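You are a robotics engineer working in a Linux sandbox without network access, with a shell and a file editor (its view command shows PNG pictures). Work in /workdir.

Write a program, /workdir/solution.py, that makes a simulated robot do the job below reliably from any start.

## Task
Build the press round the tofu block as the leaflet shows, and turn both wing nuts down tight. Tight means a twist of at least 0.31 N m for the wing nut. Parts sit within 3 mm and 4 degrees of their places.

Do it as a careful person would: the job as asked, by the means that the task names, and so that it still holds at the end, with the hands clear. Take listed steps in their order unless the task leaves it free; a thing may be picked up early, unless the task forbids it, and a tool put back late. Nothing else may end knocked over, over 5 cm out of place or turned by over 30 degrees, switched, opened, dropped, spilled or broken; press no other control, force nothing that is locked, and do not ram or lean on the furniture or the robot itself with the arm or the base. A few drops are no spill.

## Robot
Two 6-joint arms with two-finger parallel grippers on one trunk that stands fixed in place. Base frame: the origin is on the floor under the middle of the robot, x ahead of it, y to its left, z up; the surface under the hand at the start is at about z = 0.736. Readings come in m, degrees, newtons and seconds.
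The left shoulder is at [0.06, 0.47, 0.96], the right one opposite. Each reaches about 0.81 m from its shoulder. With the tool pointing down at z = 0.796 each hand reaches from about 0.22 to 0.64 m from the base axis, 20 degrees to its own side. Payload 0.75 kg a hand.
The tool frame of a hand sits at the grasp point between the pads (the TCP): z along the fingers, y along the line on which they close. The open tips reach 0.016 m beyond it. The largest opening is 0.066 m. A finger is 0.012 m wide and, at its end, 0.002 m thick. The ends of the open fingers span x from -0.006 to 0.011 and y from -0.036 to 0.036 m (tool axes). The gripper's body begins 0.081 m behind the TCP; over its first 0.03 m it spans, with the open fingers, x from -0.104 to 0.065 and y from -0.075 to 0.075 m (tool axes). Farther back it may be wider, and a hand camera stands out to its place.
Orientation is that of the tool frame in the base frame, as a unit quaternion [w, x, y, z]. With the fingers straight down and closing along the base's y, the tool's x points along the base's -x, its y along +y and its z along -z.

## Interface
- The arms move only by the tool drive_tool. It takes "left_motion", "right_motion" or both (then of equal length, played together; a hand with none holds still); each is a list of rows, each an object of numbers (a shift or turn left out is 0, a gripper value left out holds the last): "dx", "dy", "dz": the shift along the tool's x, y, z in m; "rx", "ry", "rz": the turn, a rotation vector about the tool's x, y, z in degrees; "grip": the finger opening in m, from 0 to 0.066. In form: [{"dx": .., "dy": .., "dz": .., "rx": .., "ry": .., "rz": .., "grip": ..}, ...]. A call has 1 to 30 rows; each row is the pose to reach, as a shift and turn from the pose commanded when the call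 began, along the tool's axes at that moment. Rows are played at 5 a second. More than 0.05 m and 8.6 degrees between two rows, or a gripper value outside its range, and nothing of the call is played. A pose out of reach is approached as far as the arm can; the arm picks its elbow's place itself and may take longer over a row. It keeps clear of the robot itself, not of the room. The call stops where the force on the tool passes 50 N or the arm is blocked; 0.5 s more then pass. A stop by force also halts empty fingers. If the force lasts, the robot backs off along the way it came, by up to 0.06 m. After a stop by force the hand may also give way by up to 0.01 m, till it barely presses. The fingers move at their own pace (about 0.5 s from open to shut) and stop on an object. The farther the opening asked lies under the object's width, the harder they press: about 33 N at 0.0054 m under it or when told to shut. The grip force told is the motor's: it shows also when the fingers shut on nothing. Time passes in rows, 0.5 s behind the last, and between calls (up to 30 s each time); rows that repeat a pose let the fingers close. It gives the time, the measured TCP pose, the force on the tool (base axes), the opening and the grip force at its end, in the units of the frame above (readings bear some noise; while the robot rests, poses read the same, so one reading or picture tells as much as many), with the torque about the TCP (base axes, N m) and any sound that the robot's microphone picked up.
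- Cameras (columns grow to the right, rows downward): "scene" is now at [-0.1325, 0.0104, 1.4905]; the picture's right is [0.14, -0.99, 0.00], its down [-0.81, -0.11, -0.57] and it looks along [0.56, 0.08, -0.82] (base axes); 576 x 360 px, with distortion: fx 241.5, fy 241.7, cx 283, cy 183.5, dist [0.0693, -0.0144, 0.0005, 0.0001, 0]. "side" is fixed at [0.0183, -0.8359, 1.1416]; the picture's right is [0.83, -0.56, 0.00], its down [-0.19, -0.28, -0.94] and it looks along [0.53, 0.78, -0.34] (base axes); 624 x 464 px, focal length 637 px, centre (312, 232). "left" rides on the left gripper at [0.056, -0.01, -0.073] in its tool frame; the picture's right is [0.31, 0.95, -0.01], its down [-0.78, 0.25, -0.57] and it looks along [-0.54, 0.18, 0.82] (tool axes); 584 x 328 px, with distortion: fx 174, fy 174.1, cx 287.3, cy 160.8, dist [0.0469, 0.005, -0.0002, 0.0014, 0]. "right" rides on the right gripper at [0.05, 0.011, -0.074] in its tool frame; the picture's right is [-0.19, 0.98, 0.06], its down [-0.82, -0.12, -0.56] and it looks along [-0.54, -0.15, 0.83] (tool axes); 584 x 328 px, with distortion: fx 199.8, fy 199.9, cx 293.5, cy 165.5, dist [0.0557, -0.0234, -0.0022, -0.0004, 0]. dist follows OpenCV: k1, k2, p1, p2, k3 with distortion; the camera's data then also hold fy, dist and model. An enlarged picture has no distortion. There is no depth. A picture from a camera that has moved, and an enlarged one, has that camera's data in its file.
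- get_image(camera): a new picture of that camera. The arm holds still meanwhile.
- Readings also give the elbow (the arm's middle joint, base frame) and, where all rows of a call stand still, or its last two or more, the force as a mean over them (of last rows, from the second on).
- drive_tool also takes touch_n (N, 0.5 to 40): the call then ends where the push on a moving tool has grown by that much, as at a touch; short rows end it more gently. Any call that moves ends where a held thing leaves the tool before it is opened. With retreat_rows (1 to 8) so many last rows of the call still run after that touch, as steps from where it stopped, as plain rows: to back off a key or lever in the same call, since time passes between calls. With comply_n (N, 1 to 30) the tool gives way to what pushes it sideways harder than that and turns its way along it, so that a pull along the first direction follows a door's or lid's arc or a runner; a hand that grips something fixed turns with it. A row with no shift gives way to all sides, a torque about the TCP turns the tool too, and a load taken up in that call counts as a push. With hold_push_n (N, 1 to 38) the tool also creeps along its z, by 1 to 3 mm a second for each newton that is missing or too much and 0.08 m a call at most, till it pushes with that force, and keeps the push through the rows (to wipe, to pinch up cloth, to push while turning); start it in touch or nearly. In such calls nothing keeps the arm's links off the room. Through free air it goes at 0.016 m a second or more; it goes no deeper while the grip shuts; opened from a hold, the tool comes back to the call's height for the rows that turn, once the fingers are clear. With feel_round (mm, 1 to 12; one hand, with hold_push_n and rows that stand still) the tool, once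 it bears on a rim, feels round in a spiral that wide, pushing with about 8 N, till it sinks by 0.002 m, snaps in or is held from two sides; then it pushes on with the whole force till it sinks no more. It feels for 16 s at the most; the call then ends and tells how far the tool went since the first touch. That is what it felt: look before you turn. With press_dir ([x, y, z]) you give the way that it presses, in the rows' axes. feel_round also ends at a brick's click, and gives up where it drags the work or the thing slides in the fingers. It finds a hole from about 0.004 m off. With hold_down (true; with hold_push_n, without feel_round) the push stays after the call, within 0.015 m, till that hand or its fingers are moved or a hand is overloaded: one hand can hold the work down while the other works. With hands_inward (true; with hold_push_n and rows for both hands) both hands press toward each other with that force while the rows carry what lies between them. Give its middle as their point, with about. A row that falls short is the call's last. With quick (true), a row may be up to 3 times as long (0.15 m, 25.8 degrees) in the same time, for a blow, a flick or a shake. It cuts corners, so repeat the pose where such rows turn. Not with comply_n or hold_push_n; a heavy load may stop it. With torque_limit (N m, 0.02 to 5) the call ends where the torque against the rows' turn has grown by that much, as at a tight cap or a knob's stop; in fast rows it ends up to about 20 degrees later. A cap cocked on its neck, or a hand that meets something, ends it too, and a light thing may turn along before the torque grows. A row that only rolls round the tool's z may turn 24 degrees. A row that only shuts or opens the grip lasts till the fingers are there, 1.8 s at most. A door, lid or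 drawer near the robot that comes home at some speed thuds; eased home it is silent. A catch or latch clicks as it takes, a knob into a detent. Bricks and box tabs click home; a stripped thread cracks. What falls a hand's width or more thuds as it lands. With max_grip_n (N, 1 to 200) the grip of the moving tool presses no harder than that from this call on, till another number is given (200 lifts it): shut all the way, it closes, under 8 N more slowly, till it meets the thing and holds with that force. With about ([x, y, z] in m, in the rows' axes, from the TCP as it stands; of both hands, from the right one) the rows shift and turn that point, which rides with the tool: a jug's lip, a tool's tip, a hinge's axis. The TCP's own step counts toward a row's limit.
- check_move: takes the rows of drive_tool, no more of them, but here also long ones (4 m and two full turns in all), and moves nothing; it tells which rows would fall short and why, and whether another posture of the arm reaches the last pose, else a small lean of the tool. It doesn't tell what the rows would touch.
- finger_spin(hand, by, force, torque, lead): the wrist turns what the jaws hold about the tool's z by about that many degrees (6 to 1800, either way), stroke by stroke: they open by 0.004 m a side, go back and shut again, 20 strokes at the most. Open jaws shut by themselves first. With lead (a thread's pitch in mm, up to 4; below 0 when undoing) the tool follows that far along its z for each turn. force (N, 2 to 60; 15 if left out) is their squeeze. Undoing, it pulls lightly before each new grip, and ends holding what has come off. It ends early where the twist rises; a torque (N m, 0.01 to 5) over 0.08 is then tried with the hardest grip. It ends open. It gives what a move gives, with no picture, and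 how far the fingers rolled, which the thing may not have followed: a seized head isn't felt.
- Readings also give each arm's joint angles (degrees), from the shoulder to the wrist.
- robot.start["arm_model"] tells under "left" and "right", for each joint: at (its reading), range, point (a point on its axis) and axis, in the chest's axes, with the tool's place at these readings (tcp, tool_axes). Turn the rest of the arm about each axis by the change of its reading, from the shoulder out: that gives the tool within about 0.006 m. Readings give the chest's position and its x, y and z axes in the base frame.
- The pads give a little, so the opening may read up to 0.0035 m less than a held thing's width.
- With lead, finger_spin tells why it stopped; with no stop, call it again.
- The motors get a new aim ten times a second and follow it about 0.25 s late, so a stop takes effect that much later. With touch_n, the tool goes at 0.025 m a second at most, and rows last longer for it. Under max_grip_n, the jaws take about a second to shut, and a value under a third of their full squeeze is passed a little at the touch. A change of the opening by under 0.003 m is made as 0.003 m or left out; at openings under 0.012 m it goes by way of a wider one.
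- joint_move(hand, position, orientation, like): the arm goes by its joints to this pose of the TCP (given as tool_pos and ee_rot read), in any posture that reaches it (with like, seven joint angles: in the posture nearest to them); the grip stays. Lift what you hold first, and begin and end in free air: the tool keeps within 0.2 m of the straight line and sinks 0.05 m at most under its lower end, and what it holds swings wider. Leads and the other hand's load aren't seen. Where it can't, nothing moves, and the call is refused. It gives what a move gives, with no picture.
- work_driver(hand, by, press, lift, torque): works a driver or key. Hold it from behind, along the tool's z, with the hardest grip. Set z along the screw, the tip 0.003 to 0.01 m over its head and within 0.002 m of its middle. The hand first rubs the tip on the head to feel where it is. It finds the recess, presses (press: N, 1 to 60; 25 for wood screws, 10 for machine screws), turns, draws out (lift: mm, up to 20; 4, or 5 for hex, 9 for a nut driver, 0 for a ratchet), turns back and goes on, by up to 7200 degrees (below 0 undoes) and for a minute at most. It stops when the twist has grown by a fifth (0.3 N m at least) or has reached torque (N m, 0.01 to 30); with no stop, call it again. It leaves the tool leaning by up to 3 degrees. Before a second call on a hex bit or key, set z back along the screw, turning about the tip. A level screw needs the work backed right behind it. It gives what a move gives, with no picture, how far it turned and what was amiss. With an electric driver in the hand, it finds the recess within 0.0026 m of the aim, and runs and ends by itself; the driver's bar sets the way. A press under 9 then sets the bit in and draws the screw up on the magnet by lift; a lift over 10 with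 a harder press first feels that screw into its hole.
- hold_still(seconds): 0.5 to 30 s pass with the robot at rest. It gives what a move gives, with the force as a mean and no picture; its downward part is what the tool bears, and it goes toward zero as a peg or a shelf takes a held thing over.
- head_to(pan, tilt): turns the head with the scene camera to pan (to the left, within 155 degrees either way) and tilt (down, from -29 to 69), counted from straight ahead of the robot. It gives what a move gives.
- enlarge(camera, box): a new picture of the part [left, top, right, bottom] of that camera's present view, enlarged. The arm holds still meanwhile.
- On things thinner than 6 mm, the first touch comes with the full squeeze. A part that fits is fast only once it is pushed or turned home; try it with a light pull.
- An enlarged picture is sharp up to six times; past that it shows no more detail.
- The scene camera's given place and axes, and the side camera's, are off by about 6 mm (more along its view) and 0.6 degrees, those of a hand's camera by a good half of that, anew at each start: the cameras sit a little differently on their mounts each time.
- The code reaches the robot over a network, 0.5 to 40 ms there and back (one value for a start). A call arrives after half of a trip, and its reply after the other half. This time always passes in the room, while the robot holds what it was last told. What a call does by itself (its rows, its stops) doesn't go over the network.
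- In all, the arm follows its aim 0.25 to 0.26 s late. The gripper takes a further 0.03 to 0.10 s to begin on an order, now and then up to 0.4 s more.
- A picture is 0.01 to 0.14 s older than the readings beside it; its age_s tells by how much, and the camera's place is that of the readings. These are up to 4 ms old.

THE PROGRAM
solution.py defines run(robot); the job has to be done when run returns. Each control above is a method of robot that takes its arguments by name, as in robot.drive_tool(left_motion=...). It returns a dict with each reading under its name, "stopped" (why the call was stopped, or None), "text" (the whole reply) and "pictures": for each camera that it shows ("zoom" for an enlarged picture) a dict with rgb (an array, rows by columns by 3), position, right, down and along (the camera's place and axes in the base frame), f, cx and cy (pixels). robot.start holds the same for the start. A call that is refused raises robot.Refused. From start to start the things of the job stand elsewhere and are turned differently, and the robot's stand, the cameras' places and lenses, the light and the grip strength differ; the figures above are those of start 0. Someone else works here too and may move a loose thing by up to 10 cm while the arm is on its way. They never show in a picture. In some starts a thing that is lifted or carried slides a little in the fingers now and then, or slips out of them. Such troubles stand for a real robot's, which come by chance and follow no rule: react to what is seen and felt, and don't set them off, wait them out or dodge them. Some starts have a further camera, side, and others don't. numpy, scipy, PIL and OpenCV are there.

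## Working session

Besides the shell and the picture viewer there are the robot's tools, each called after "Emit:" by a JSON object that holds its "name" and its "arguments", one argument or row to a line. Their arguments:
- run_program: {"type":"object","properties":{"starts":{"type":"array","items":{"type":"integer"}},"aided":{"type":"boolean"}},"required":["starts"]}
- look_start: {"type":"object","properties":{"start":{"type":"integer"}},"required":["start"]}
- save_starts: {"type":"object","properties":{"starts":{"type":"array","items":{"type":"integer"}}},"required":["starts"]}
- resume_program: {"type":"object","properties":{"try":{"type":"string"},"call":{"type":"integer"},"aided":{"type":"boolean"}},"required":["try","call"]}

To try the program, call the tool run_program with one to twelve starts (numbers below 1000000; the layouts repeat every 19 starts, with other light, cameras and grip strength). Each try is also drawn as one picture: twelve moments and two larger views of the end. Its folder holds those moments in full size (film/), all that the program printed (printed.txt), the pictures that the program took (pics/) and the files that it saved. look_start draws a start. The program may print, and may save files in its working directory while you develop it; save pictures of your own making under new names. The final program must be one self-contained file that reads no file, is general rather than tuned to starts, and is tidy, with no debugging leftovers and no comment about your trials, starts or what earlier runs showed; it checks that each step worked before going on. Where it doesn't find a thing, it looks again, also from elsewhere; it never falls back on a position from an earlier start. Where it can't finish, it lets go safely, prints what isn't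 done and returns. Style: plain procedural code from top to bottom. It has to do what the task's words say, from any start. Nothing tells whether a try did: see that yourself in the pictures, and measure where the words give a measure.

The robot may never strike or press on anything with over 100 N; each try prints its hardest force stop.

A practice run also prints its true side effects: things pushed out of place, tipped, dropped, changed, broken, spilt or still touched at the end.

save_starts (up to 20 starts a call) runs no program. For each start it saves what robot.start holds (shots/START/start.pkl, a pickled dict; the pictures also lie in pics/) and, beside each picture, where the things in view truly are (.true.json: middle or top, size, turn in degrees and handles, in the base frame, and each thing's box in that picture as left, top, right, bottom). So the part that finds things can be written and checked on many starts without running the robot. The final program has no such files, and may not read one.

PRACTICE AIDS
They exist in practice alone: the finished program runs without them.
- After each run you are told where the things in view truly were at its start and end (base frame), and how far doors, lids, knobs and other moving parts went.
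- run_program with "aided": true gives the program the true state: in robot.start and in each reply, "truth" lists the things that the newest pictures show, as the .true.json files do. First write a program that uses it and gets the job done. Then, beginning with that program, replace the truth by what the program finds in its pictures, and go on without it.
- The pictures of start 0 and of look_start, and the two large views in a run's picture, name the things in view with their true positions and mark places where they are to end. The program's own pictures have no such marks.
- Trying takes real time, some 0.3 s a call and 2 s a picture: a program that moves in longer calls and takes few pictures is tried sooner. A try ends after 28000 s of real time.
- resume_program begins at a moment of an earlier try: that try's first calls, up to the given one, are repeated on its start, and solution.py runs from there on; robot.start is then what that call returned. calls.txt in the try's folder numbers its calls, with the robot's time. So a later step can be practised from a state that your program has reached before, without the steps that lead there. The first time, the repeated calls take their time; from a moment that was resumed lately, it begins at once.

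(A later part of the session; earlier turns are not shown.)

```bash
cd /workdir && cat src/b_shapes.py src/f_motion.py
```

```text
# ---------------------------------------------------------------- shapes
# A shape is drawn in mm, with x along its length and its origin under its middle. It has lines (edges that can be
# seen) and solids (convex pieces that hide things and can be bumped into). A body is a shape with a pose.

PLAIN, WOOD, WHITE, GREEN, BLUE, BLACK, ANY = range(7)
DECK, BED, ROD_X, ROD_TOP = 22, 26, 103, 138
SIDE_Y, END_X, BOARD, NOTCH_WIDTH, NOTCH_DEPTH = 35, 67, 12, 13.5, 10.3
TOFU, PLATE, BAR, COLLAR, HUB = 40, 34, 18, 10, 10
WING_SPAN, DISH_FLOOR, TIP = 42, 4, 16


def new_shape():
    return dict(lines=[], solids=[])


def add_line(shape, a, b, face1, face2, radius, paint, trust=1.0):
    """A straight edge between two faces, rounded with that radius."""
    a, b, face1, face2 = (np.array(v, float) for v in (a, b, face1, face2))
    size = length(b - a)
    along = (b - a) / size
    gap = min(radius + 0.7, size / 2)
    steps = np.linspace(gap, size - gap, max(1, int(size - 2 * gap)))
    core = a + steps[:, None] * along - radius * (face1 + face2) / max(1 + face1 @ face2, 0.2)
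    shape["lines"].append((core, along, face1, face2, radius, paint, trust))


def add_solid(shape, corners, paint, radius=0.0):
    corners = np.array(corners, float)
    planes = np.unique(np.round(ConvexHull(corners).equations, 5), axis=0)
    shape["solids"].append(dict(corners=corners, planes=planes, paint=paint, skin=0.2 + 0.35 * radius))


def box_corners(low, high):
    return [(x, y, z) for x in (low[0], high[0]) for y in (low[1], high[1]) for z in (low[2], high[2])]


def add_outline(shape, outline, width, radius, paint, trust=1.0):
    """The edges of an anticlockwise outline in x and z that is drawn out along y."""
    corners = np.array([(x, 0, z) for x, z in outline], float)
    ways = unit(np.roll(corners, -1, 0) - corners)
    faces = np.cross(Y, ways)
    for i, a in enumerate(corners):
        b = corners[(i + 1) % len(corners)]
        for side in (Y, -Y):
            add_line(shape, a + side * width / 2, b + side * width / 2, faces[i], side, radius, paint, trust)
        if faces[i - 1] @ ways[i] < 0:
            add_line(shape, a - Y * width / 2, a + Y * width / 2, faces[i - 1], faces[i], radius, paint, trust)


def add_block(shape, long, wide, foot, top, radius, paint, trust=1.0):
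    half = long / 2
    add_outline(shape, [(-half, foot), (half, foot), (half, top), (-half, top)], wide, radius, paint, trust)
    add_solid(shape, box_corners((-half, -wide / 2, foot), (half, wide / 2, top)), paint, radius)


def ring_ways(count):
    angles = np.arange(count) * 2 * np.pi / count
    return np.stack([np.cos(angles), np.sin(angles), 0 * angles], 1)


def add_circle(shape, centre, size, face, outward, radius, paint, trust=1.0):
    ways = ring_ways(int(8 * size))
    core = np.array(centre) + ways * size - radius * (face + outward * ways)
    for part in np.array_split(np.arange(len(ways)), 6):
        shape["lines"].append((core[part], np.cross(Z, ways[part]), face, outward * ways[part], radius, paint, trust))


def add_round(shape, x, size, foot, top, paint, trust=1.0):
    """An upright cylinder with its two flanks."""
    steps = np.linspace(foot + 1.5, top - 1.5, int(top - foot - 2))
    for along in (Z, -Z):
        shape["lines"].append((X * x + steps[:, None] * Z, along, 0 * Z, 0 * Z, size, paint, trust))
    add_solid(shape, [X * x + way * size + Z * z for way in ring_ways(12) for z in (foot, top)], paint, 1.0)


def distinct_ways(ways):
    return np.unique(np.round(ways * np.sign(ways @ [1, 0.31, 0.17])[:, None], 4), axis=0)


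def finished(shape, size):
    """The shape in metres (size is that of one drawn mm), with its lines as arrays of samples."""
    lines = shape["lines"]
    result = dict(solids=[], edges=np.eye(3), size=size)
    for solid in shape["solids"]:
        corners = solid["corners"] * size
        result["solids"].append(dict(corners=corners, planes=solid["planes"] * [1, 1, 1, size], paint=solid["paint"],
                                     skin=solid["skin"] * size, middle=corners.mean(0),
                                     span=np.linalg.norm(corners - corners.mean(0), axis=1).max()))
    result["corners"] = np.concatenate([solid["corners"] for solid in result["solids"]])
    result["firsts"] = np.cumsum([0] + [len(solid["corners"]) for solid in result["solids"]])[:-1]
    result["faces"] = distinct_ways(np.concatenate([solid["planes"][:, :3] for solid in result["solids"]]))
    result["span"] = np.linalg.norm(result["corners"], axis=1).max()
    result["top"] = result["corners"][:, 2].max()
    if lines:
        for column, name in enumerate(("core", "along", "face1", "face2")):
            result[name] = np.concatenate([np.broadcast_to(line[column], line[0].shape) for line in lines])
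        for column, name in enumerate(("radius", "paint", "trust"), 4):
            result[name] = np.concatenate([np.full(len(line[0]), line[column]) for line in lines])
        result["line"] = np.concatenate([np.full(len(line[0]), i) for i, line in enumerate(lines)])
        result["step"] = np.concatenate([np.arange(len(line[0])) - len(line[0]) // 2 for line in lines])
        result["core"] = result["core"] * size
        result["radius"] = result["radius"] * size
    return result


def box_shape(low, high):
    shape = new_shape()
    add_solid(shape, box_corners(low, high), ANY)
    return finished(shape, MM)


def board_shape(notch_at, high, below, above):
    shape = new_shape()
    half, t = notch_at + 1.5 * BOARD, BOARD / 2
    inner, outer = notch_at - NOTCH_WIDTH / 2, notch_at + NOTCH_WIDTH / 2
    rims = []
    for notched in (below, above):
        notch = [(-outer, 0), (-outer, NOTCH_DEPTH), (-inner, NOTCH_DEPTH), (-inner, 0)] if notched else []
        rims.append([(-half, 0)] + notch + [(-x, z) for x, z in notch[::-1]] + [(half, 0)])
    add_outline(shape, rims[0] + [(-x, high - z) for x, z in rims[1]], BOARD, 0.7, WOOD)
    add_solid(shape, box_corners((-half, -t, NOTCH_DEPTH * below), (half, t, high - NOTCH_DEPTH * above)), WOOD)
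    for low, top in ((-half, -outer), (-inner, inner), (outer, half)):
        add_solid(shape, box_corners((low, -t, 0), (top, t, high)), WOOD, 0.7)
    return shape


def dish_shape():
    shape = new_shape()
    add_solid(shape, box_corners((-69, -37, 0), (69, 37, DISH_FLOOR)), BLUE)
    for out, along, far, half in ((X, Y, 72.5, 31), (-X, Y, 72.5, 31), (Y, X, 40.5, 63), (-Y, X, 40.5, 63)):
        a, b = out * far + along * half, out * far - along * half
        add_line(shape, a + 8 * Z, b + 8 * Z, out, Z, 1.0, BLUE)
        add_line(shape, a - 2 * out, b - 2 * out, out, -Z, 1.0, BLUE, 0.5)
        add_line(shape, a + 8 * Z - 3 * out, b + 8 * Z - 3 * out, -out, Z, 0.5, BLUE, 0.5)
        add_solid(shape, box_corners(b - 3 * out - 5 * along, a + 5 * along + 8 * Z), BLUE)
    return shape


def tofu_shape(wide):
    shape = new_shape()
    add_block(shape, 114, wide, 0, TOFU, 2.5, WHITE)
    return shape


def part_shapes(size):
    shapes = {kind: new_shape() for kind in ("base", "plate", "bar", "collar", "nut", "tofu guard", "bar guard")}
    shapes["tofu"] = tofu_shape(50)
    shapes["narrow side"] = board_shape(END_X, 20, False, True)
    shapes["wide end"] = board_shape(SIDE_Y, 40, True, True)
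    shapes["wide side"] = board_shape(END_X, 40, True, True)
    shapes["narrow end"] = board_shape(SIDE_Y, 20, True, False)
    add_block(shapes["base"], 244, 136, 4, DECK, 2.0, WOOD)
    add_block(shapes["base"], 120, 57, DECK, BED, 0.3, WOOD, 0.5)
    add_block(shapes["plate"], 119, 55, 0, 12, 1.5, WOOD)
    add_block(shapes["plate"], 72, 24, 12, PLATE, 1.5, WOOD)
    add_block(shapes["bar"], 244, 28, 0, BAR, 0.8, WOOD)
    add_solid(shapes["tofu guard"], box_corners((-57, -24, 0), (57, 24, TOFU + 2)), ANY)
    add_solid(shapes["bar guard"], box_corners((-122, -14, -BED - TOFU - PLATE), (122, 14, 0)), ANY)
    for side in (-1, 1):
        x = side * ROD_X
        add_round(shapes["base"], x, 3.8, DECK + 6, ROD_TOP, ANY)
        add_circle(shapes["base"], (x, 0, ROD_TOP), 3.8, Z, 1, 1.0, ANY, 0.5)
        add_solid(shapes["base"], [X * x + way * 7.5 + Z * z for way in ring_ways(6) for z in (DECK, DECK + 6)], ANY)
        add_circle(shapes["bar"], (x, 0, BAR), 4.8, Z, -1, 0.0, WOOD, 0.5)
        wing = [(7.6, 1.4), (11.5, 1.4), (20.9, 10.6), (20.9, 19.6), (13, 19.8), (7.6, 11)]
        wing = [(side * along, z) for along, z in wing][::side]
        add_outline(shapes["nut"], wing, 3.7, 0.3, WOOD)
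        add_solid(shapes["nut"], [(along, y, z) for along, z in wing for y in (-1.85, 1.85)], WOOD)
    for kind, paint, radius, hole, high in (("collar", GREEN, 10.8, 4.7, COLLAR), ("nut", WOOD, 8.25, 4.2, HUB)):
        add_round(shapes[kind], 0, radius, 0, high, paint)
        add_circle(shapes[kind], Z * high, radius, Z, 1, 0.7, paint)
        add_circle(shapes[kind], Z * 0, radius, -Z, 1, 0.7, paint)
        add_circle(shapes[kind], Z * high, hole, Z, -1, 0.0, paint, 0.4)
    return {kind: finished(shape, size) for kind, shape in shapes.items()}


def gripper_shape(opening, lens):
    """The gripper in its tool frame; lens is the place of its camera. Only the fingers' ends have lines."""
    shape = new_shape()
    sections = ((-2.3, 7.7, 0, 1.6, TIP), (-14.4, 14.2, 3.4, 16.6, -17), (-28, 28, 5, 27, -40), (-27, 27, 6, 27, -50),
                (-20, 20, 6, 27, -72))
    for side in (-1, 1):
        levels = np.array([[(x, side * (opening / MM / 2 + y), z) for x, y in ((x0, y0), (x1, y0), (x1, y1), (x0, y1))]
                           for x0, x1, y0, y1, z in sections])
        tip, upper = levels[:2]
        faces = unit(np.cross(np.roll(tip, -1, 0) - tip, upper - tip))
        faces *= np.sign(((tip - levels[:2].mean((0, 1))) * faces).sum(1))[:, None]
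        for i in range(4):
            add_line(shape, tip[i], upper[i], faces[i - 1], faces[i], 0.1, BLACK)
            add_line(shape, tip[i - 1], tip[i], faces[i - 1], Z, 0.1, BLACK)
        add_solid(shape, np.concatenate(levels[:2]), BLACK)
        add_solid(shape, np.concatenate(levels[1:]), BLACK)
    rail = box_corners((-20, -75, -101), (20, 75, -74))
    flange = box_corners((-21, -75, -101), (21, 75, -96)) + box_corners((-37, -20, -101), (37, 20, -96))
    motor = box_corners((-42, -16, -190), (20, 16, -101))
    bracket = [(x, y, z) for y in (-22, 22)
               for x, z in ((-42, -135), (-42, -116), (-104, -92), (-118, -116), (-76, -140))]
    camera = box_corners(lens / MM - (10, 15, 24), lens / MM + (20, 15, 6))
    for corners in (rail, flange, motor, bracket, camera):
        add_solid(shape, corners, BLACK)
    shape = finished(shape, MM)
    shape["edges"] = distinct_ways(np.r_[shape["along"], [Z]])
    return shape


def gaps(shape, poses, bodies, far=0.03):
    """For each pose of the shape, how far it is at least from the nearest of the bodies (far at the most)."""
    result = np.full(len(poses), far)
    for body in bodies:
        other = body["shape"]
        local = inverse(body["pose"]) @ np.asarray(poses)
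        axes = local[:, :3, :3].swapaxes(1, 2)
        corners = shape["corners"] @ axes + local[:, None, :3, 3]
        apart = np.maximum(corners.min(1) - other["corners"].max(0), other["corners"].min(0) - corners.max(1))
        near = np.flatnonzero(apart.max(1) < far)
        if len(near):
            crossed = np.cross((shape["edges"] @ axes[near])[:, :, None], other["edges"]).reshape(len(near), -1, 3)
            ways = np.concatenate([unit(crossed + 1e-6), shape["faces"] @ axes[near],
                                   np.tile(other["faces"], (len(near), 1, 1))], 1).swapaxes(1, 2)
            own, theirs = (np.float32(points @ ways) for points in (corners[near], other["corners"]))
            low, high = (end.reduceat(own, shape["firsts"], 1)[:, :, None] for end in (np.minimum, np.maximum))
            under, over = (end.reduceat(theirs, other["firsts"], 1)[:, None] for end in (np.minimum, np.maximum))
            result[near] = np.minimum(result[near], np.maximum(low - over, under - high).max(3).min((1, 2)))
    return result


def lowest(shape, poses):
    poses = np.asarray(poses)
    return (poses[..., 2, :3] @ shape["corners"].T).min(-1) + poses[..., 2, 3]


# ---------------------------------------------------------------- moving the arms
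# A joint comes to rest short of its command, by an amount that depends on the way it went. The command leads by that.

SIDES = ("left", "right")
OPEN = 0.066
WEIGHTS = {"tofu": 2.5, "plate": 0.8, "bar": 0.8, "wide side": 0.5, "wide end": 0.3, "narrow side": 0.25}


def new_arm(start, side):
    model = start["arm_model"][side]
    chest = shift(start["chest position"])
    chest[:3, :3] = np.transpose(start["chest axes"])
    tool = shift(model["tcp"])
    tool[:3, :3] = Rotation.from_matrix(np.transpose(model["tool_axes"])).as_matrix()
    arm = dict(side=side, shoulder=carry_points(chest, model["point"][1]), error=0 * ERROR_SPREAD,
               doubt=np.diag(ERROR_SPREAD ** 2), mount=inverse(chest @ tool) @ camera_pose(start["pictures"][side]),
               learned=np.zeros((2, 6)), grip=OPEN, held=None)
    note_readings(arm, start)
    return arm


def note_readings(arm, reply):
    side = arm["side"]
    arm["angles"] = reply[side + "_joint angles"]
    sense = -1 if side == "left" else 1
    joints = np.delete(arm["angles"], 2) * [sense, 1, 1, sense, 1, sense] * DEG
    frames = arm_frames(arm, joints)
    place = frames[-1, :3, 3]
    rates = np.cross(np.einsum("nij,nj->ni", frames[:-1, :3, :3], JOINT_AXES), place - frames[:-1, :3, 3]).T
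    arm["joints"] = joints + np.linalg.pinv(rates) @ (reply[side + "_tool_pos"] - place)
    arm["opening"] = reply[side + "_width"]
    arm["twist"] = float(frames[-1, :3, 2] @ reply[side + "_ft_torque"])


def leads(arm, joints):
    """By how much the command must lead each joint when it falls (first row) and when it grows (second row)."""
    forearm = FOREARM * np.sin(joints[1] + joints[2])
    radius = UPPER_ARM * np.sin(joints[1] + UPPER_ARM_LEAN) + forearm
    usual = [[-0.3, -4.2 * radius, -3.3 * forearm, -0.07, -0.3, -0.2], [0.3, -0.45, -0.1, 0.07, -0.15, 0.2]]
    weight = WEIGHTS.get(arm["held"]["kind"], 0) if arm["held"] else 0
    return (usual - 0.4 * weight * np.r_[0, radius, forearm, 0, 0, 0]) * DEG + arm["learned"]


def take_command(cell, arm):
    """Commands the arm to stay where it is, so that its command is known."""
    arm["command"] = arm["joints"] + leads(arm, arm["joints"]).mean(0)
    pose = arm_frames(arm, arm["command"])[-1]
    orientation = np.roll(Rotation.from_matrix(pose[:3, :3]).as_quat(), 1)
    try:
        note_readings(arm, cell["robot"].joint_move(hand=arm["side"], position=pose[:3, 3].tolist(),
                                                    orientation=orientation.tolist(), like=arm["angles"]))
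    except cell["robot"].Refused:
        arm["command"] = arm["joints"]


def play(cell, tracks, **options):
    """Plays rows of joint commands, given as (arm, rows) for one arm or both. Rows that are too long are split."""
    tracks = [(arm, np.r_[[arm["command"]], commands]) for arm, commands in tracks]
    marks = np.r_[0, np.cumsum(np.ceil(np.max([row_counts(arm, commands, 0.048) for arm, commands in tracks], 0)))]
    for first in range(1, int(marks[-1]) + 1, 30):
        motions = {}
        for arm, commands in tracks:
            origin = inverse(arm_frames(arm, arm["command"])[-1])
            motions[arm["side"] + "_motion"] = rows = []
            for command in interpolate(np.arange(first, marks[-1] + 1)[:30], marks, commands):
                step = origin @ arm_frames(arm, command)[-1]
                values = np.r_[step[:3, 3], turn_vector(step) / DEG, arm["grip"]]
                rows.append(dict(zip(("dx", "dy", "dz", "rx", "ry", "rz", "grip"), values.tolist())))
                arm["command"] = command
        reply = cell["robot"].drive_tool(**motions, **options)
        for arm in cell["arms"]:
            note_readings(arm, reply)
        if reply["stopped"] or "out of reach" in reply["text"]:
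            for arm in cell["arms"]:
                take_command(cell, arm)
            raise Failed(reply["stopped"] or "a hand could not reach its aim")


def row_counts(arm, path, pace):
    """How many rows each leg of a joint path takes at so many metres a row."""
    poses = [arm_frames(arm, joints)[-1] for joints in path]
    steps = np.array([difference(a, b) for a, b in zip(poses, poses[1:])])
    turns = np.linalg.norm(steps[:, 3:], axis=1) / min(7.5 * DEG + 0.2 * pace, pace / 0.12)
    return np.maximum(np.linalg.norm(steps[:, :3], axis=1) / pace, turns) + 1e-6


def follow(cell, paths, pace, learn=True):
    """Moves through joint readings, given as (arm, path) for one arm or both, easing in and out."""
    legs = len(paths[0][1])
    marks = np.linspace(0, legs, legs * int(np.ceil(16 / legs)) + 1)
    fine = [interpolate(marks, np.arange(legs + 1), np.r_[[arm["joints"]], path]) for arm, path in paths]
    counts = np.max([row_counts(arm, path, pace) for (arm, _), path in zip(paths, fine)], 0)
    rows = int(counts.sum() + 3)
    speeds = np.minimum(np.minimum(np.arange(rows), np.arange(rows)[::-1]) + 1, 3)
    progress = np.r_[0, np.cumsum(speeds)] / speeds.sum() * counts.sum()
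    tracks, ways = [], []
    for (arm, _), path in zip(paths, fine):
        aims = interpolate(progress, np.r_[0, np.cumsum(counts)], path)
        commands, way = [arm["command"]], np.zeros(6)
        for before, aim in zip(aims, aims[1:]):
            way = np.where(abs(aim - before) > 1e-7, np.sign(aim - before), way)
            commands.append(np.where(way == 0, commands[-1], aim + np.choose(way > 0, leads(arm, aim))))
        tracks.append((arm, commands[1:] + commands[-1:] * 2))
        ways.append(way)
    play(cell, tracks)
    if learn:
        for (arm, _), path, way in zip(paths, fine, ways):
            short = np.clip(path[-1] - arm["joints"], -DEG, DEG) * (way != 0)
            gain = 0.3 + np.r_[0.4, 0.4, 0.3, 0, 0, 0.15] * [way < 0, way > 0]
            arm["learned"] = np.clip(arm["learned"] + gain * short, -2 * DEG, 2 * DEG)


def straight_path(arm, goal):
    pose = hand_pose(arm)
    path = joints_for(arm, np.array([between(pose, goal, share) for share in np.linspace(0, 1, 9)[1:]]))
    path[:, 5] = np.unwrap(np.r_[arm["joints"][5], path[:, 5]])[1:]
    return np.clip(path, LOWEST - 0.7 * DEG, HIGHEST + 0.7 * DEG)


def move_straight(cell, arm, goal, pace):
    follow(cell, [(arm, straight_path(arm, goal))], pace)


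def set_grip(cell, arm, opening, force=200):
    """Moves the fingers. A gentle squeeze takes some seconds to build up."""
    arm["grip"] = float(np.clip(opening, 0, OPEN))
    for _ in range(6 if force < 8 else 1):
        play(cell, [(arm, [arm["command"]] * 4)], max_grip_n=force)
        print('      grip', arm["opening"] / MM, cell["robot"].last[arm["side"] + "_gripper_force"]) if force < 8 else None


def weighed_misses(pose, goal, points):
    """How far points that ride with the tool are from their goals; height and slant count less than the rest."""
    shifts = (carry_points(goal, points) - carry_points(pose, points)) * [1, 1, 0.3]
    return np.r_[shifts.ravel() / np.sqrt(len(points)), 0.02 * difference(pose, goal)[3:]]


def step_to(cell, arm, goal, points, in_air=True, press=0.0):
    """A short, exact move of points that ride with the tool. Stiff joints stay still where the wrist can make up.

    press is how much farther down the shoulder alone is sent.
    """
    joints = joints_for(arm, goal)
    joints[5] = arm["joints"][5] + wrap(joints[5] - arm["joints"][5])
    limited = np.clip(joints, LOWEST - 0.7 * DEG, HIGHEST + 0.7 * DEG)
    still = abs(limited - arm["joints"]) < np.r_[(0.15, 0, 0.7) if in_air else (0.4, 0, 1.5), 0, 0, 0] * DEG
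    free = ~still & (limited == joints)
    joints = np.where(still, arm["joints"], limited)
    misses = [weighed_misses(true_pose(arm, joints + 1e-5 * way), goal, points) for way in np.eye(7, 6)]
    joints[free] += np.linalg.lstsq((misses[6] - np.array(misses[:6])[free]).T / 1e-5, misses[6])[0]
    joints[1] += press / length((goal[:3, 3] - arm["shoulder"])[:2])
    if abs(joints[1] - arm["joints"][1]) < 0.07 * DEG:
        joints[1] = arm["joints"][1]
    follow(cell, [(arm, [joints])], 4 * MM, in_air)


def level_misses(arm, goal, points, change=0):
    return (carry_points(goal, points) - carry_points(true_pose(arm, arm["joints"] + change), points))[:, :2]


def steer(cell, arm, goal, points, keep, radius=0.0):
    """Brings points that ride with the tool over their goals by the wrist alone, by way of a circle if it has a radius.

    keep is the share of the wrist's present strain that is kept up against friction.
    """
    misses = np.array([level_misses(arm, goal, points, 1e-5 * way).ravel() for way in np.eye(7, 6)[3:]])
    circle = np.r_[ring_ways(10 if radius else 1) * radius, np.zeros((2, 3))][:, :2]
    changes = (misses[3] + np.tile(circle, len(points))) @ np.linalg.pinv((misses[3] - misses[:3]) / 1e-5, 0.05)
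    strain = np.clip(arm["command"] - arm["joints"], -DEG, DEG)
    wrist = arm["joints"] + keep * strain + (1 - keep) * leads(arm, arm["joints"]).mean(0)
    play(cell, [(arm, np.r_[arm["command"][:3], wrist[3:]] + np.c_[0 * changes, changes])])


def centre(cell, arm, goal, points, tolerance, keep):
    for _ in range(8):
        print('      centre', difference(goal, hand_pose(arm)) / U6, '%.1f' % (np.linalg.norm(level_misses(arm, goal, points), axis=1).max() / MM))
        if np.linalg.norm(level_misses(arm, goal, points), axis=1).max() < tolerance:
            return
        steer(cell, arm, goal, points, keep)


def height_over(arm, goal, points):
    return (carry_points(hand_pose(arm), points) - carry_points(goal, points))[:, 2].mean()


def line_up(cell, arm, goal, points, tolerance, in_air=True):
    for _ in range(3):
        step_to(cell, arm, goal, points, in_air)
        if -1.5 * MM < height_over(arm, goal, points) < 2.5 * MM:
            break
    centre(cell, arm, goal, points, tolerance, 0.5)


def sink(cell, arm, goal, points, lowest_height=0.5 * MM):
    """Goes down till the points are that high over their goals or meet a light resistance. Gives their height."""
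    wanted = height = height_over(arm, goal, points)
    while height > lowest_height and height - wanted < 3 * MM:
        wanted, likely = min(wanted, height + 1.2 * MM) - 2.2 * MM, height - 1.2 * MM
        step_to(cell, arm, shift(Z * likely) @ goal, points, False, likely - wanted)
        height = height_over(arm, goal, points)
        print('      sink %.1f' % (wanted / MM), difference(goal, hand_pose(arm)) / U6)
    return height
```

```bash
cd /workdir && cat src/g_look.py
```

```text
# ---------------------------------------------------------------- looking

PART_COUNTS = {"tofu": 1, "wide side": 2, "plate": 1, "narrow side": 2, "bar": 1, "wide end": 2, "narrow end": 2,
               "collar": 2, "nut": 2}
WORK_AREA = (0.24, 0.8, -0.6, 0.6)
UPPER_ARM_SHAPE, FOREARM_SHAPE = box_shape((-35, -45, 0), (95, 45, 335)), box_shape((-32, -35, -310), (32, 35, 25))


def hand_body(arm, margin=1.5 * MM):
    return dict(shape=gripper_shape(arm["opening"], arm["mount"][:3, 3]), pose=hand_pose(arm), margin=margin)


def finger_body(arm):
    body = hand_body(arm, 0.8 * MM)
    body["shape"]["solids"] = body["shape"]["solids"][:4]
    return body


def arm_bodies(cell):
    bodies = []
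    for arm in cell["arms"]:
        frames = twist(arm["error"][WHOLE], MIDDLE) @ arm_frames(arm, arm["joints"])
        bodies += [hand_body(arm, 3 * MM), dict(shape=UPPER_ARM_SHAPE, pose=frames[1]),
                   dict(shape=FOREARM_SHAPE, pose=frames[3])]
    return bodies


def enlarged(cell, name, pose, points):
    """An enlarged picture in which that camera, at that pose, shows these points."""
    picture = cell["robot"].start["pictures"][name]
    whole = np.array(picture["rgb"].shape[1::-1])
    pixels = project(dict(pose=pose, f=picture["f"], centre=(picture["cx"], picture["cy"])), points)[0]
    size = whole * np.clip((np.ptp(pixels, axis=0) / whole).max(), 1 / 6, 0.98)
    corner = np.clip((pixels.min(0) + pixels.max(0) - size) / 2, 0, whole - size)
    return cell["robot"].enlarge(camera=name, box=np.r_[corner, corner + size].astype(int).tolist())["pictures"]["zoom"]


def scene_view(cell, points):
    scene = cell["scene"]
    view = make_view(enlarged(cell, "scene", scene["pose"], points), scene["grey"], scene["pose"])
    view["hiding"] = arm_bodies(cell)
    return view


def hand_view(cell, arm, points=None):
    side, pose = arm["side"], hand_pose(arm) @ arm["mount"]
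    if points is None:
        picture = cell["robot"].get_image(camera=side)["pictures"][side]
    else:
        picture = enlarged(cell, side, pose, points)
    view = make_view(picture, arm["grey"], pose)
    view.update(hiding=[finger_body(arm)], joints=arm["joints"])
    return view


def table_views(cell):
    near, far = WORK_AREA[:2]
    return [scene_view(cell, box_corners((near, y - 0.3, TABLE), (far, y + 0.3, TABLE + 0.03))) for y in (-0.3, 0, 0.3)]


def fit_hand(arm, own_views, other_views, bodies, freedoms, others=()):
    """A fit in which the hand may be elsewhere than thought. Gives the tool's pose and the doubt about it."""
    joints = own_views[0]["joints"]
    tool = dict(pose=true_pose(arm, joints))
    riders = [tool] + [body for body in bodies if body is arm["held"]]
    for view in own_views:
        view["pose"], view["hiding"][0]["pose"] = tool["pose"] @ arm["mount"], tool["pose"]
        riders += [view, view["hiding"][0]]
    effects = error_effects(arm, joints)
    free = freedom(riders, tool["pose"][:3, 3], effects @ arm["doubt"] @ effects.T)
    fit(own_views + other_views, bodies, [free] + freedoms, others)
    return tool["pose"], free["doubt"]


def resize(cell, size):
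    cell.update(size=size, shapes=part_shapes(size))
    for part in cell["parts"]:
        part["shape"] = cell["shapes"][part["kind"]]


def find_base(cell, views):
    """Finds the base; how far off it seems tells the size of all the parts."""
    eye = cell["scene"]["pose"][:3, 3]
    found = []
    for size in np.arange(0.93, 1.14, 0.05) * MM:
        for base in search(views[1:2], part_shapes(size)["base"], [shift(Z * TABLE)], WORK_AREA, [], 1):
            fit(views, [base], [freedom([base], base["pose"][:3, 3], [0.02, 0.01, 0.02, 0, 0, DEG])])
            factor = (eye[2] - TABLE) / (eye[2] - base["pose"][2, 3])
            base["pose"][:3, 3] = eye + (base["pose"][:3, 3] - eye) * factor
            found.append(dict(base, kind="base", size=size * factor))
    cell["base"] = max(found, key=lambda base: base["match"], default=dict(match=0))
    if cell["base"]["match"] < 0.7:
        raise Failed("the base was not found")
    cell["parts"] = [cell["base"]]
    resize(cell, cell["base"]["size"])


def find_parts(cell, views):
    for kind, count in PART_COUNTS.items():
        for _ in range(count - len(parts_of(cell, kind))):
            rest = shift(Z * (TABLE + 4 * MM * (kind == "tofu")))
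            found = search(views, cell["shapes"][kind], [rest], WORK_AREA, cell["parts"])
            if found and found[0]["match"] > 0.75:
                cell["parts"].append(dict(found[0], kind=kind))
            if cell["fixtures"]: print('  search', kind, [('%.2f' % f['match'], (f['pose'][:3, 3] / MM).round()) for f in found[:2]])


def find_dish(cell):
    """Finds the dish under the tofu, and its size."""
    tofu = parts_of(cell, "tofu")[0]
    view = scene_view(cell, centre_of(tofu) + ring_ways(8) * 0.11)
    pose = shift(Z * (TABLE - tofu["pose"][2, 3])) @ tofu["pose"]
    dishes = [dict(kind="dish", shape=finished(dish_shape(), size), pose=pose) for size in np.arange(0.93, 1.13, 0.02) * MM]
    for dish in dishes:
        fit([view], [dish], [sliding(dish, 8 * MM, 5 * DEG)], cell["parts"])
    cell["parts"].append(max(dishes, key=lambda dish: dish["match"]))


def parts_of(cell, kind):
    return [part for part in cell["parts"] if part["kind"] == kind]


def press_parts(cell):
    return [cell["base"]] + cell["built"]


def loose_parts(cell):
    return [part for part in cell["parts"] if not among(part, press_parts(cell))]


def lookout_joints(arm):
    """High poses from which a hand's camera sees its side of the table."""
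    outward = np.sign(arm["shoulder"][1])
    poses = []
    for x, y, tilt, aside, roll in ((0.42, 0.33, 0, 0, -130), (0.58, 0.33, 15, 15, -60), (0.52, 0.18, 20, -20, 0),
                                    (0.42, 0.08, 25, 15, 70), (0.36, 0.17, 0, -10, 140)):
        bearing = np.arctan2(outward * y - arm["shoulder"][1], x - arm["shoulder"][0])
        poses.append(level_pose((x, outward * y, TABLE + 0.21), bearing) @ turn(np.r_[aside, -tilt, 0] * DEG)
                     @ turn(Y * np.pi) @ turn(-Z * outward * roll * DEG))
    return joints_for(arm, np.array(poses))


def relearn(arm, sightings, stretch):
    forget_error(arm, slice(None))
    forget_error(arm, STRETCH, stretch)
    for view, free in sightings:
        tool = view["pose"] @ inverse(arm["mount"])
        learn_error(arm, view["joints"], tool, free["doubt"])
        forget_error(arm, LOCAL)


def calibrate(cell, scene_views):
    """Finds where the cameras truly sit, how the arms err, and how large the parts truly are."""
    parts, sightings = cell["parts"], []
    for arm in cell["arms"]:
        views = []
        for joints in lookout_joints(arm):
            follow(cell, [(arm, [joints])], 0.045)
            views.append(hand_view(cell, arm))
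        park(cell)
        on_tool = [dict(view, pose=arm["mount"], hiding=[]) for view in views]
        fit(on_tool, [dict(finger_body(arm), pose=np.eye(4), margin=0)],
            [freedom(on_tool, arm["mount"][:3, 3], [3 * MM] * 3 + [0.25 * DEG] * 3)])
        arm["mount"] = on_tool[0]["pose"]
        good = []
        for least, view in itertools.product((0.7, 0.55, 0.45), views):
            if not among(view, good):
                tool, doubt = fit_hand(arm, [view], [], parts, [])
                if view["match"] > least:
                    learn_error(arm, view["joints"], tool, doubt)
                    forget_error(arm, LOCAL, 4)
                    good.append(view)
        if len(good) < 3:
            raise Failed(f"the {arm['side']} hand's camera did not find the parts")
        sightings.append([(view, freedom([view] + view["hiding"], view["hiding"][0]["pose"][:3, 3],
                                         [2 * MM] * 3 + [0.5 * DEG] * 3)) for view in good])
    head = freedom(scene_views + [cell["scene"]], cell["base"]["pose"][:3, 3], [2 * MM] * 3 + [0.6 * DEG] * 3)
    fit(scene_views + [view for own in sightings for view, _ in own], parts,
        [head] + [free for own in sightings for _, free in own] + [sliding(part, 2 * MM, 2 * DEG) for part in parts[1:]],
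        rounds=4, guess=False)
    for arm, own in zip(cell["arms"], sightings):
        relearn(arm, own, 1)
    factor = 1 / (1 + np.mean([arm["error"][STRETCH] for arm in cell["arms"]]))
    for thing in parts + scene_views + [cell["scene"]] + [view for own in sightings for view, _ in own]:
        thing["pose"] = stretched(thing["pose"], factor)
    resize(cell, cell["size"] * factor)
    for arm, own in zip(cell["arms"], sightings):
        relearn(arm, own, 0.2)


def survey(robot):
    start = robot.start
    cell = dict(robot=robot, arms=[new_arm(start, side) for side in SIDES], parts=[], built=[], fixtures=[])
    for arm in cell["arms"]:
        arm["grey"] = table_grey(start["pictures"][arm["side"]], TABLE)
        take_command(cell, arm)
    follow(cell, [(arm, [parked_joints(arm)]) for arm in cell["arms"]], 0.045)
    robot.head_to(pan=0, tilt=50)
    picture = robot.get_image(camera="scene")["pictures"]["scene"]
    cell["scene"] = dict(pose=camera_pose(picture), grey=table_grey(picture, TABLE))
    views = table_views(cell)
    find_base(cell, views)
    find_parts(cell, views)
    calibrate(cell, views)
    find_dish(cell)
    robot_frame = twist(np.mean([arm["error"][WHOLE] for arm in cell["arms"]], 0), MIDDLE)
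    cell["front"] = carry_points(robot_frame, (0.225, 0, TABLE)) * [1, 1, 0] + Z * TABLE
    cell["fixtures"] = [dict(shape=box_shape((-400, -700, 0), corner), pose=shift(cell["front"]))
                        for corner in ((5, 700, 15), (-44, 700, 140))]
    return cell


def centre_of(body):
    return carry_points(body["pose"], Z * body["shape"]["top"] / 2)


def set_poses(bodies, poses):
    for body, pose in zip(bodies, poses):
        body["pose"] = pose


def look(cell, arm, target, spread, axes=np.eye(3), about=None):
    """Fits the hand, the target and the parts round it to new pictures. Tells whether the target was there.

    spread is how far the target is likely to have shifted and turned, along these axes and about that point.
    """
    middle, base = centre_of(target), cell["base"]
    radius = max(target["shape"]["span"] + 0.03, 0.06)
    frame = middle + ring_ways(8) * radius
    own = [hand_view(cell, arm)] + ([hand_view(cell, arm, middle + ring_ways(8) * 0.045)] if radius < 0.07 else [])
    scene = scene_view(cell, np.r_[frame + Z * 0.02, frame - Z * 0.06])
    near = [part for part in cell["parts"] if length(centre_of(part) - middle) < 0.15 + part["shape"]["span"]]
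    press, before = press_parts(cell), [part["pose"] for part in cell["parts"]]
    best = dict(match=0.62, poses=before)
    for factor in (1, 4):
        freedoms = [sliding(part, 0.5 * MM, 0.4 * DEG) for part in near if not among(part, [target, base])]
        if target is not base:
            freedoms.append(freedom(press, base["pose"][:3, 3], [1.5 * MM, 1.5 * MM, 0, 0, 0, 0.6 * DEG]))
        freedoms.append(freedom(press if target is base else [target], middle if about is None else about,
                                factor * np.array(spread), axes))
        hand = fit_hand(arm, own, [scene], near, freedoms, [part for part in cell["parts"] if not among(part, near)])
        if target["match"] > best["match"] + 0.05 and target["seen"] > 12:
            best = dict(match=target["match"], hand=hand, poses=[
                part["pose"] if part["match"] > 0.6 or among(part, press) else pose
                for part, pose in zip(cell["parts"], before)])
        set_poses(cell["parts"], before)
        if best["match"] > 0.88:
            break
    set_poses(cell["parts"], best["poses"])
    if "hand" in best:
        learn_error(arm, arm["joints"], *best["hand"])
    return "hand" in best


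def refit(cell, views, members, far, angle):
    """Fits parts that slide together, widening the search where needed. Tells whether the first of them was there."""
    lead, before = members[0], [part["pose"] for part in members]
    best = dict(match=0.7, poses=before)
    for factor in (1, 4):
        fit(views, members, [freedom(members, lead["pose"][:3, 3], factor * np.r_[far, far, 0, 0, 0, angle])],
            [part for part in cell["parts"] if not among(part, members)])
        if lead["match"] > best["match"] + 0.05 or lead["seen"] < 8:
            best = dict(match=lead["match"], poses=[part["pose"] for part in members])
        set_poses(members, before)
        if best["match"] > 0.9:
            break
    set_poses(members, best["poses"])
    return best["poses"] is not before


def find_press_again(cell, views):
    base, press = cell["base"], press_parts(cell)
    for found in search(views, base["shape"], [shift(Z * TABLE)], WORK_AREA, loose_parts(cell), 4):
        motion = turned_like(found["pose"], base["pose"]) @ inverse(base["pose"])
        set_poses(press, [motion @ part["pose"] for part in press])
        if refit(cell, views, press, 3 * MM, 2 * DEG):
            return
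    raise Failed("the base was not found")


def inspect(cell):
    """Measures the press part by part, with the arms away."""
    park(cell)
    base, press = cell["base"], press_parts(cell)
    views = [scene_view(cell, carry_points(base["pose"], 1.1 * base["shape"]["corners"]))]
    if not refit(cell, views, press, 2 * MM, 1.5 * DEG):
        raise Failed("the press is not where it was")
    fit(views, press, [sliding(part, 0.7 * MM, 0.6 * DEG) for part in press], loose_parts(cell))
    for part in cell["built"]:
        if part["match"] < 0.8 and part["seen"] > 40 and not refit(cell, views, [part], 2 * MM, 1.5 * DEG):
            print('  DOUBT', part['kind'], part['match'], part['seen'])


def review(cell):
    """Looks over the table with the arms away, and finds again whatever is not where it was thought to be."""
    park(cell)
    views, press = table_views(cell), press_parts(cell)
    if not refit(cell, views, press, 2 * MM, 1.5 * DEG):
        find_press_again(cell, views)
    loose = loose_parts(cell)
    before = [part["pose"] for part in loose]
    cell["parts"] = press + [part for part in loose if refit(cell, views, [part], 3 * MM, 3 * DEG)]
    print('  review', *['%s %.2f %s%s' % (p['kind'], p['match'], (difference(b, p['pose']) / U6)[[0, 1, 5]], '' if among(p, cell['parts']) else ' LOST') for p, b in zip(loose, before) if p['match'] < .88 or length(difference(b, p['pose'])[:3]) > 1.5 * MM])
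    find_parts(cell, views)
```

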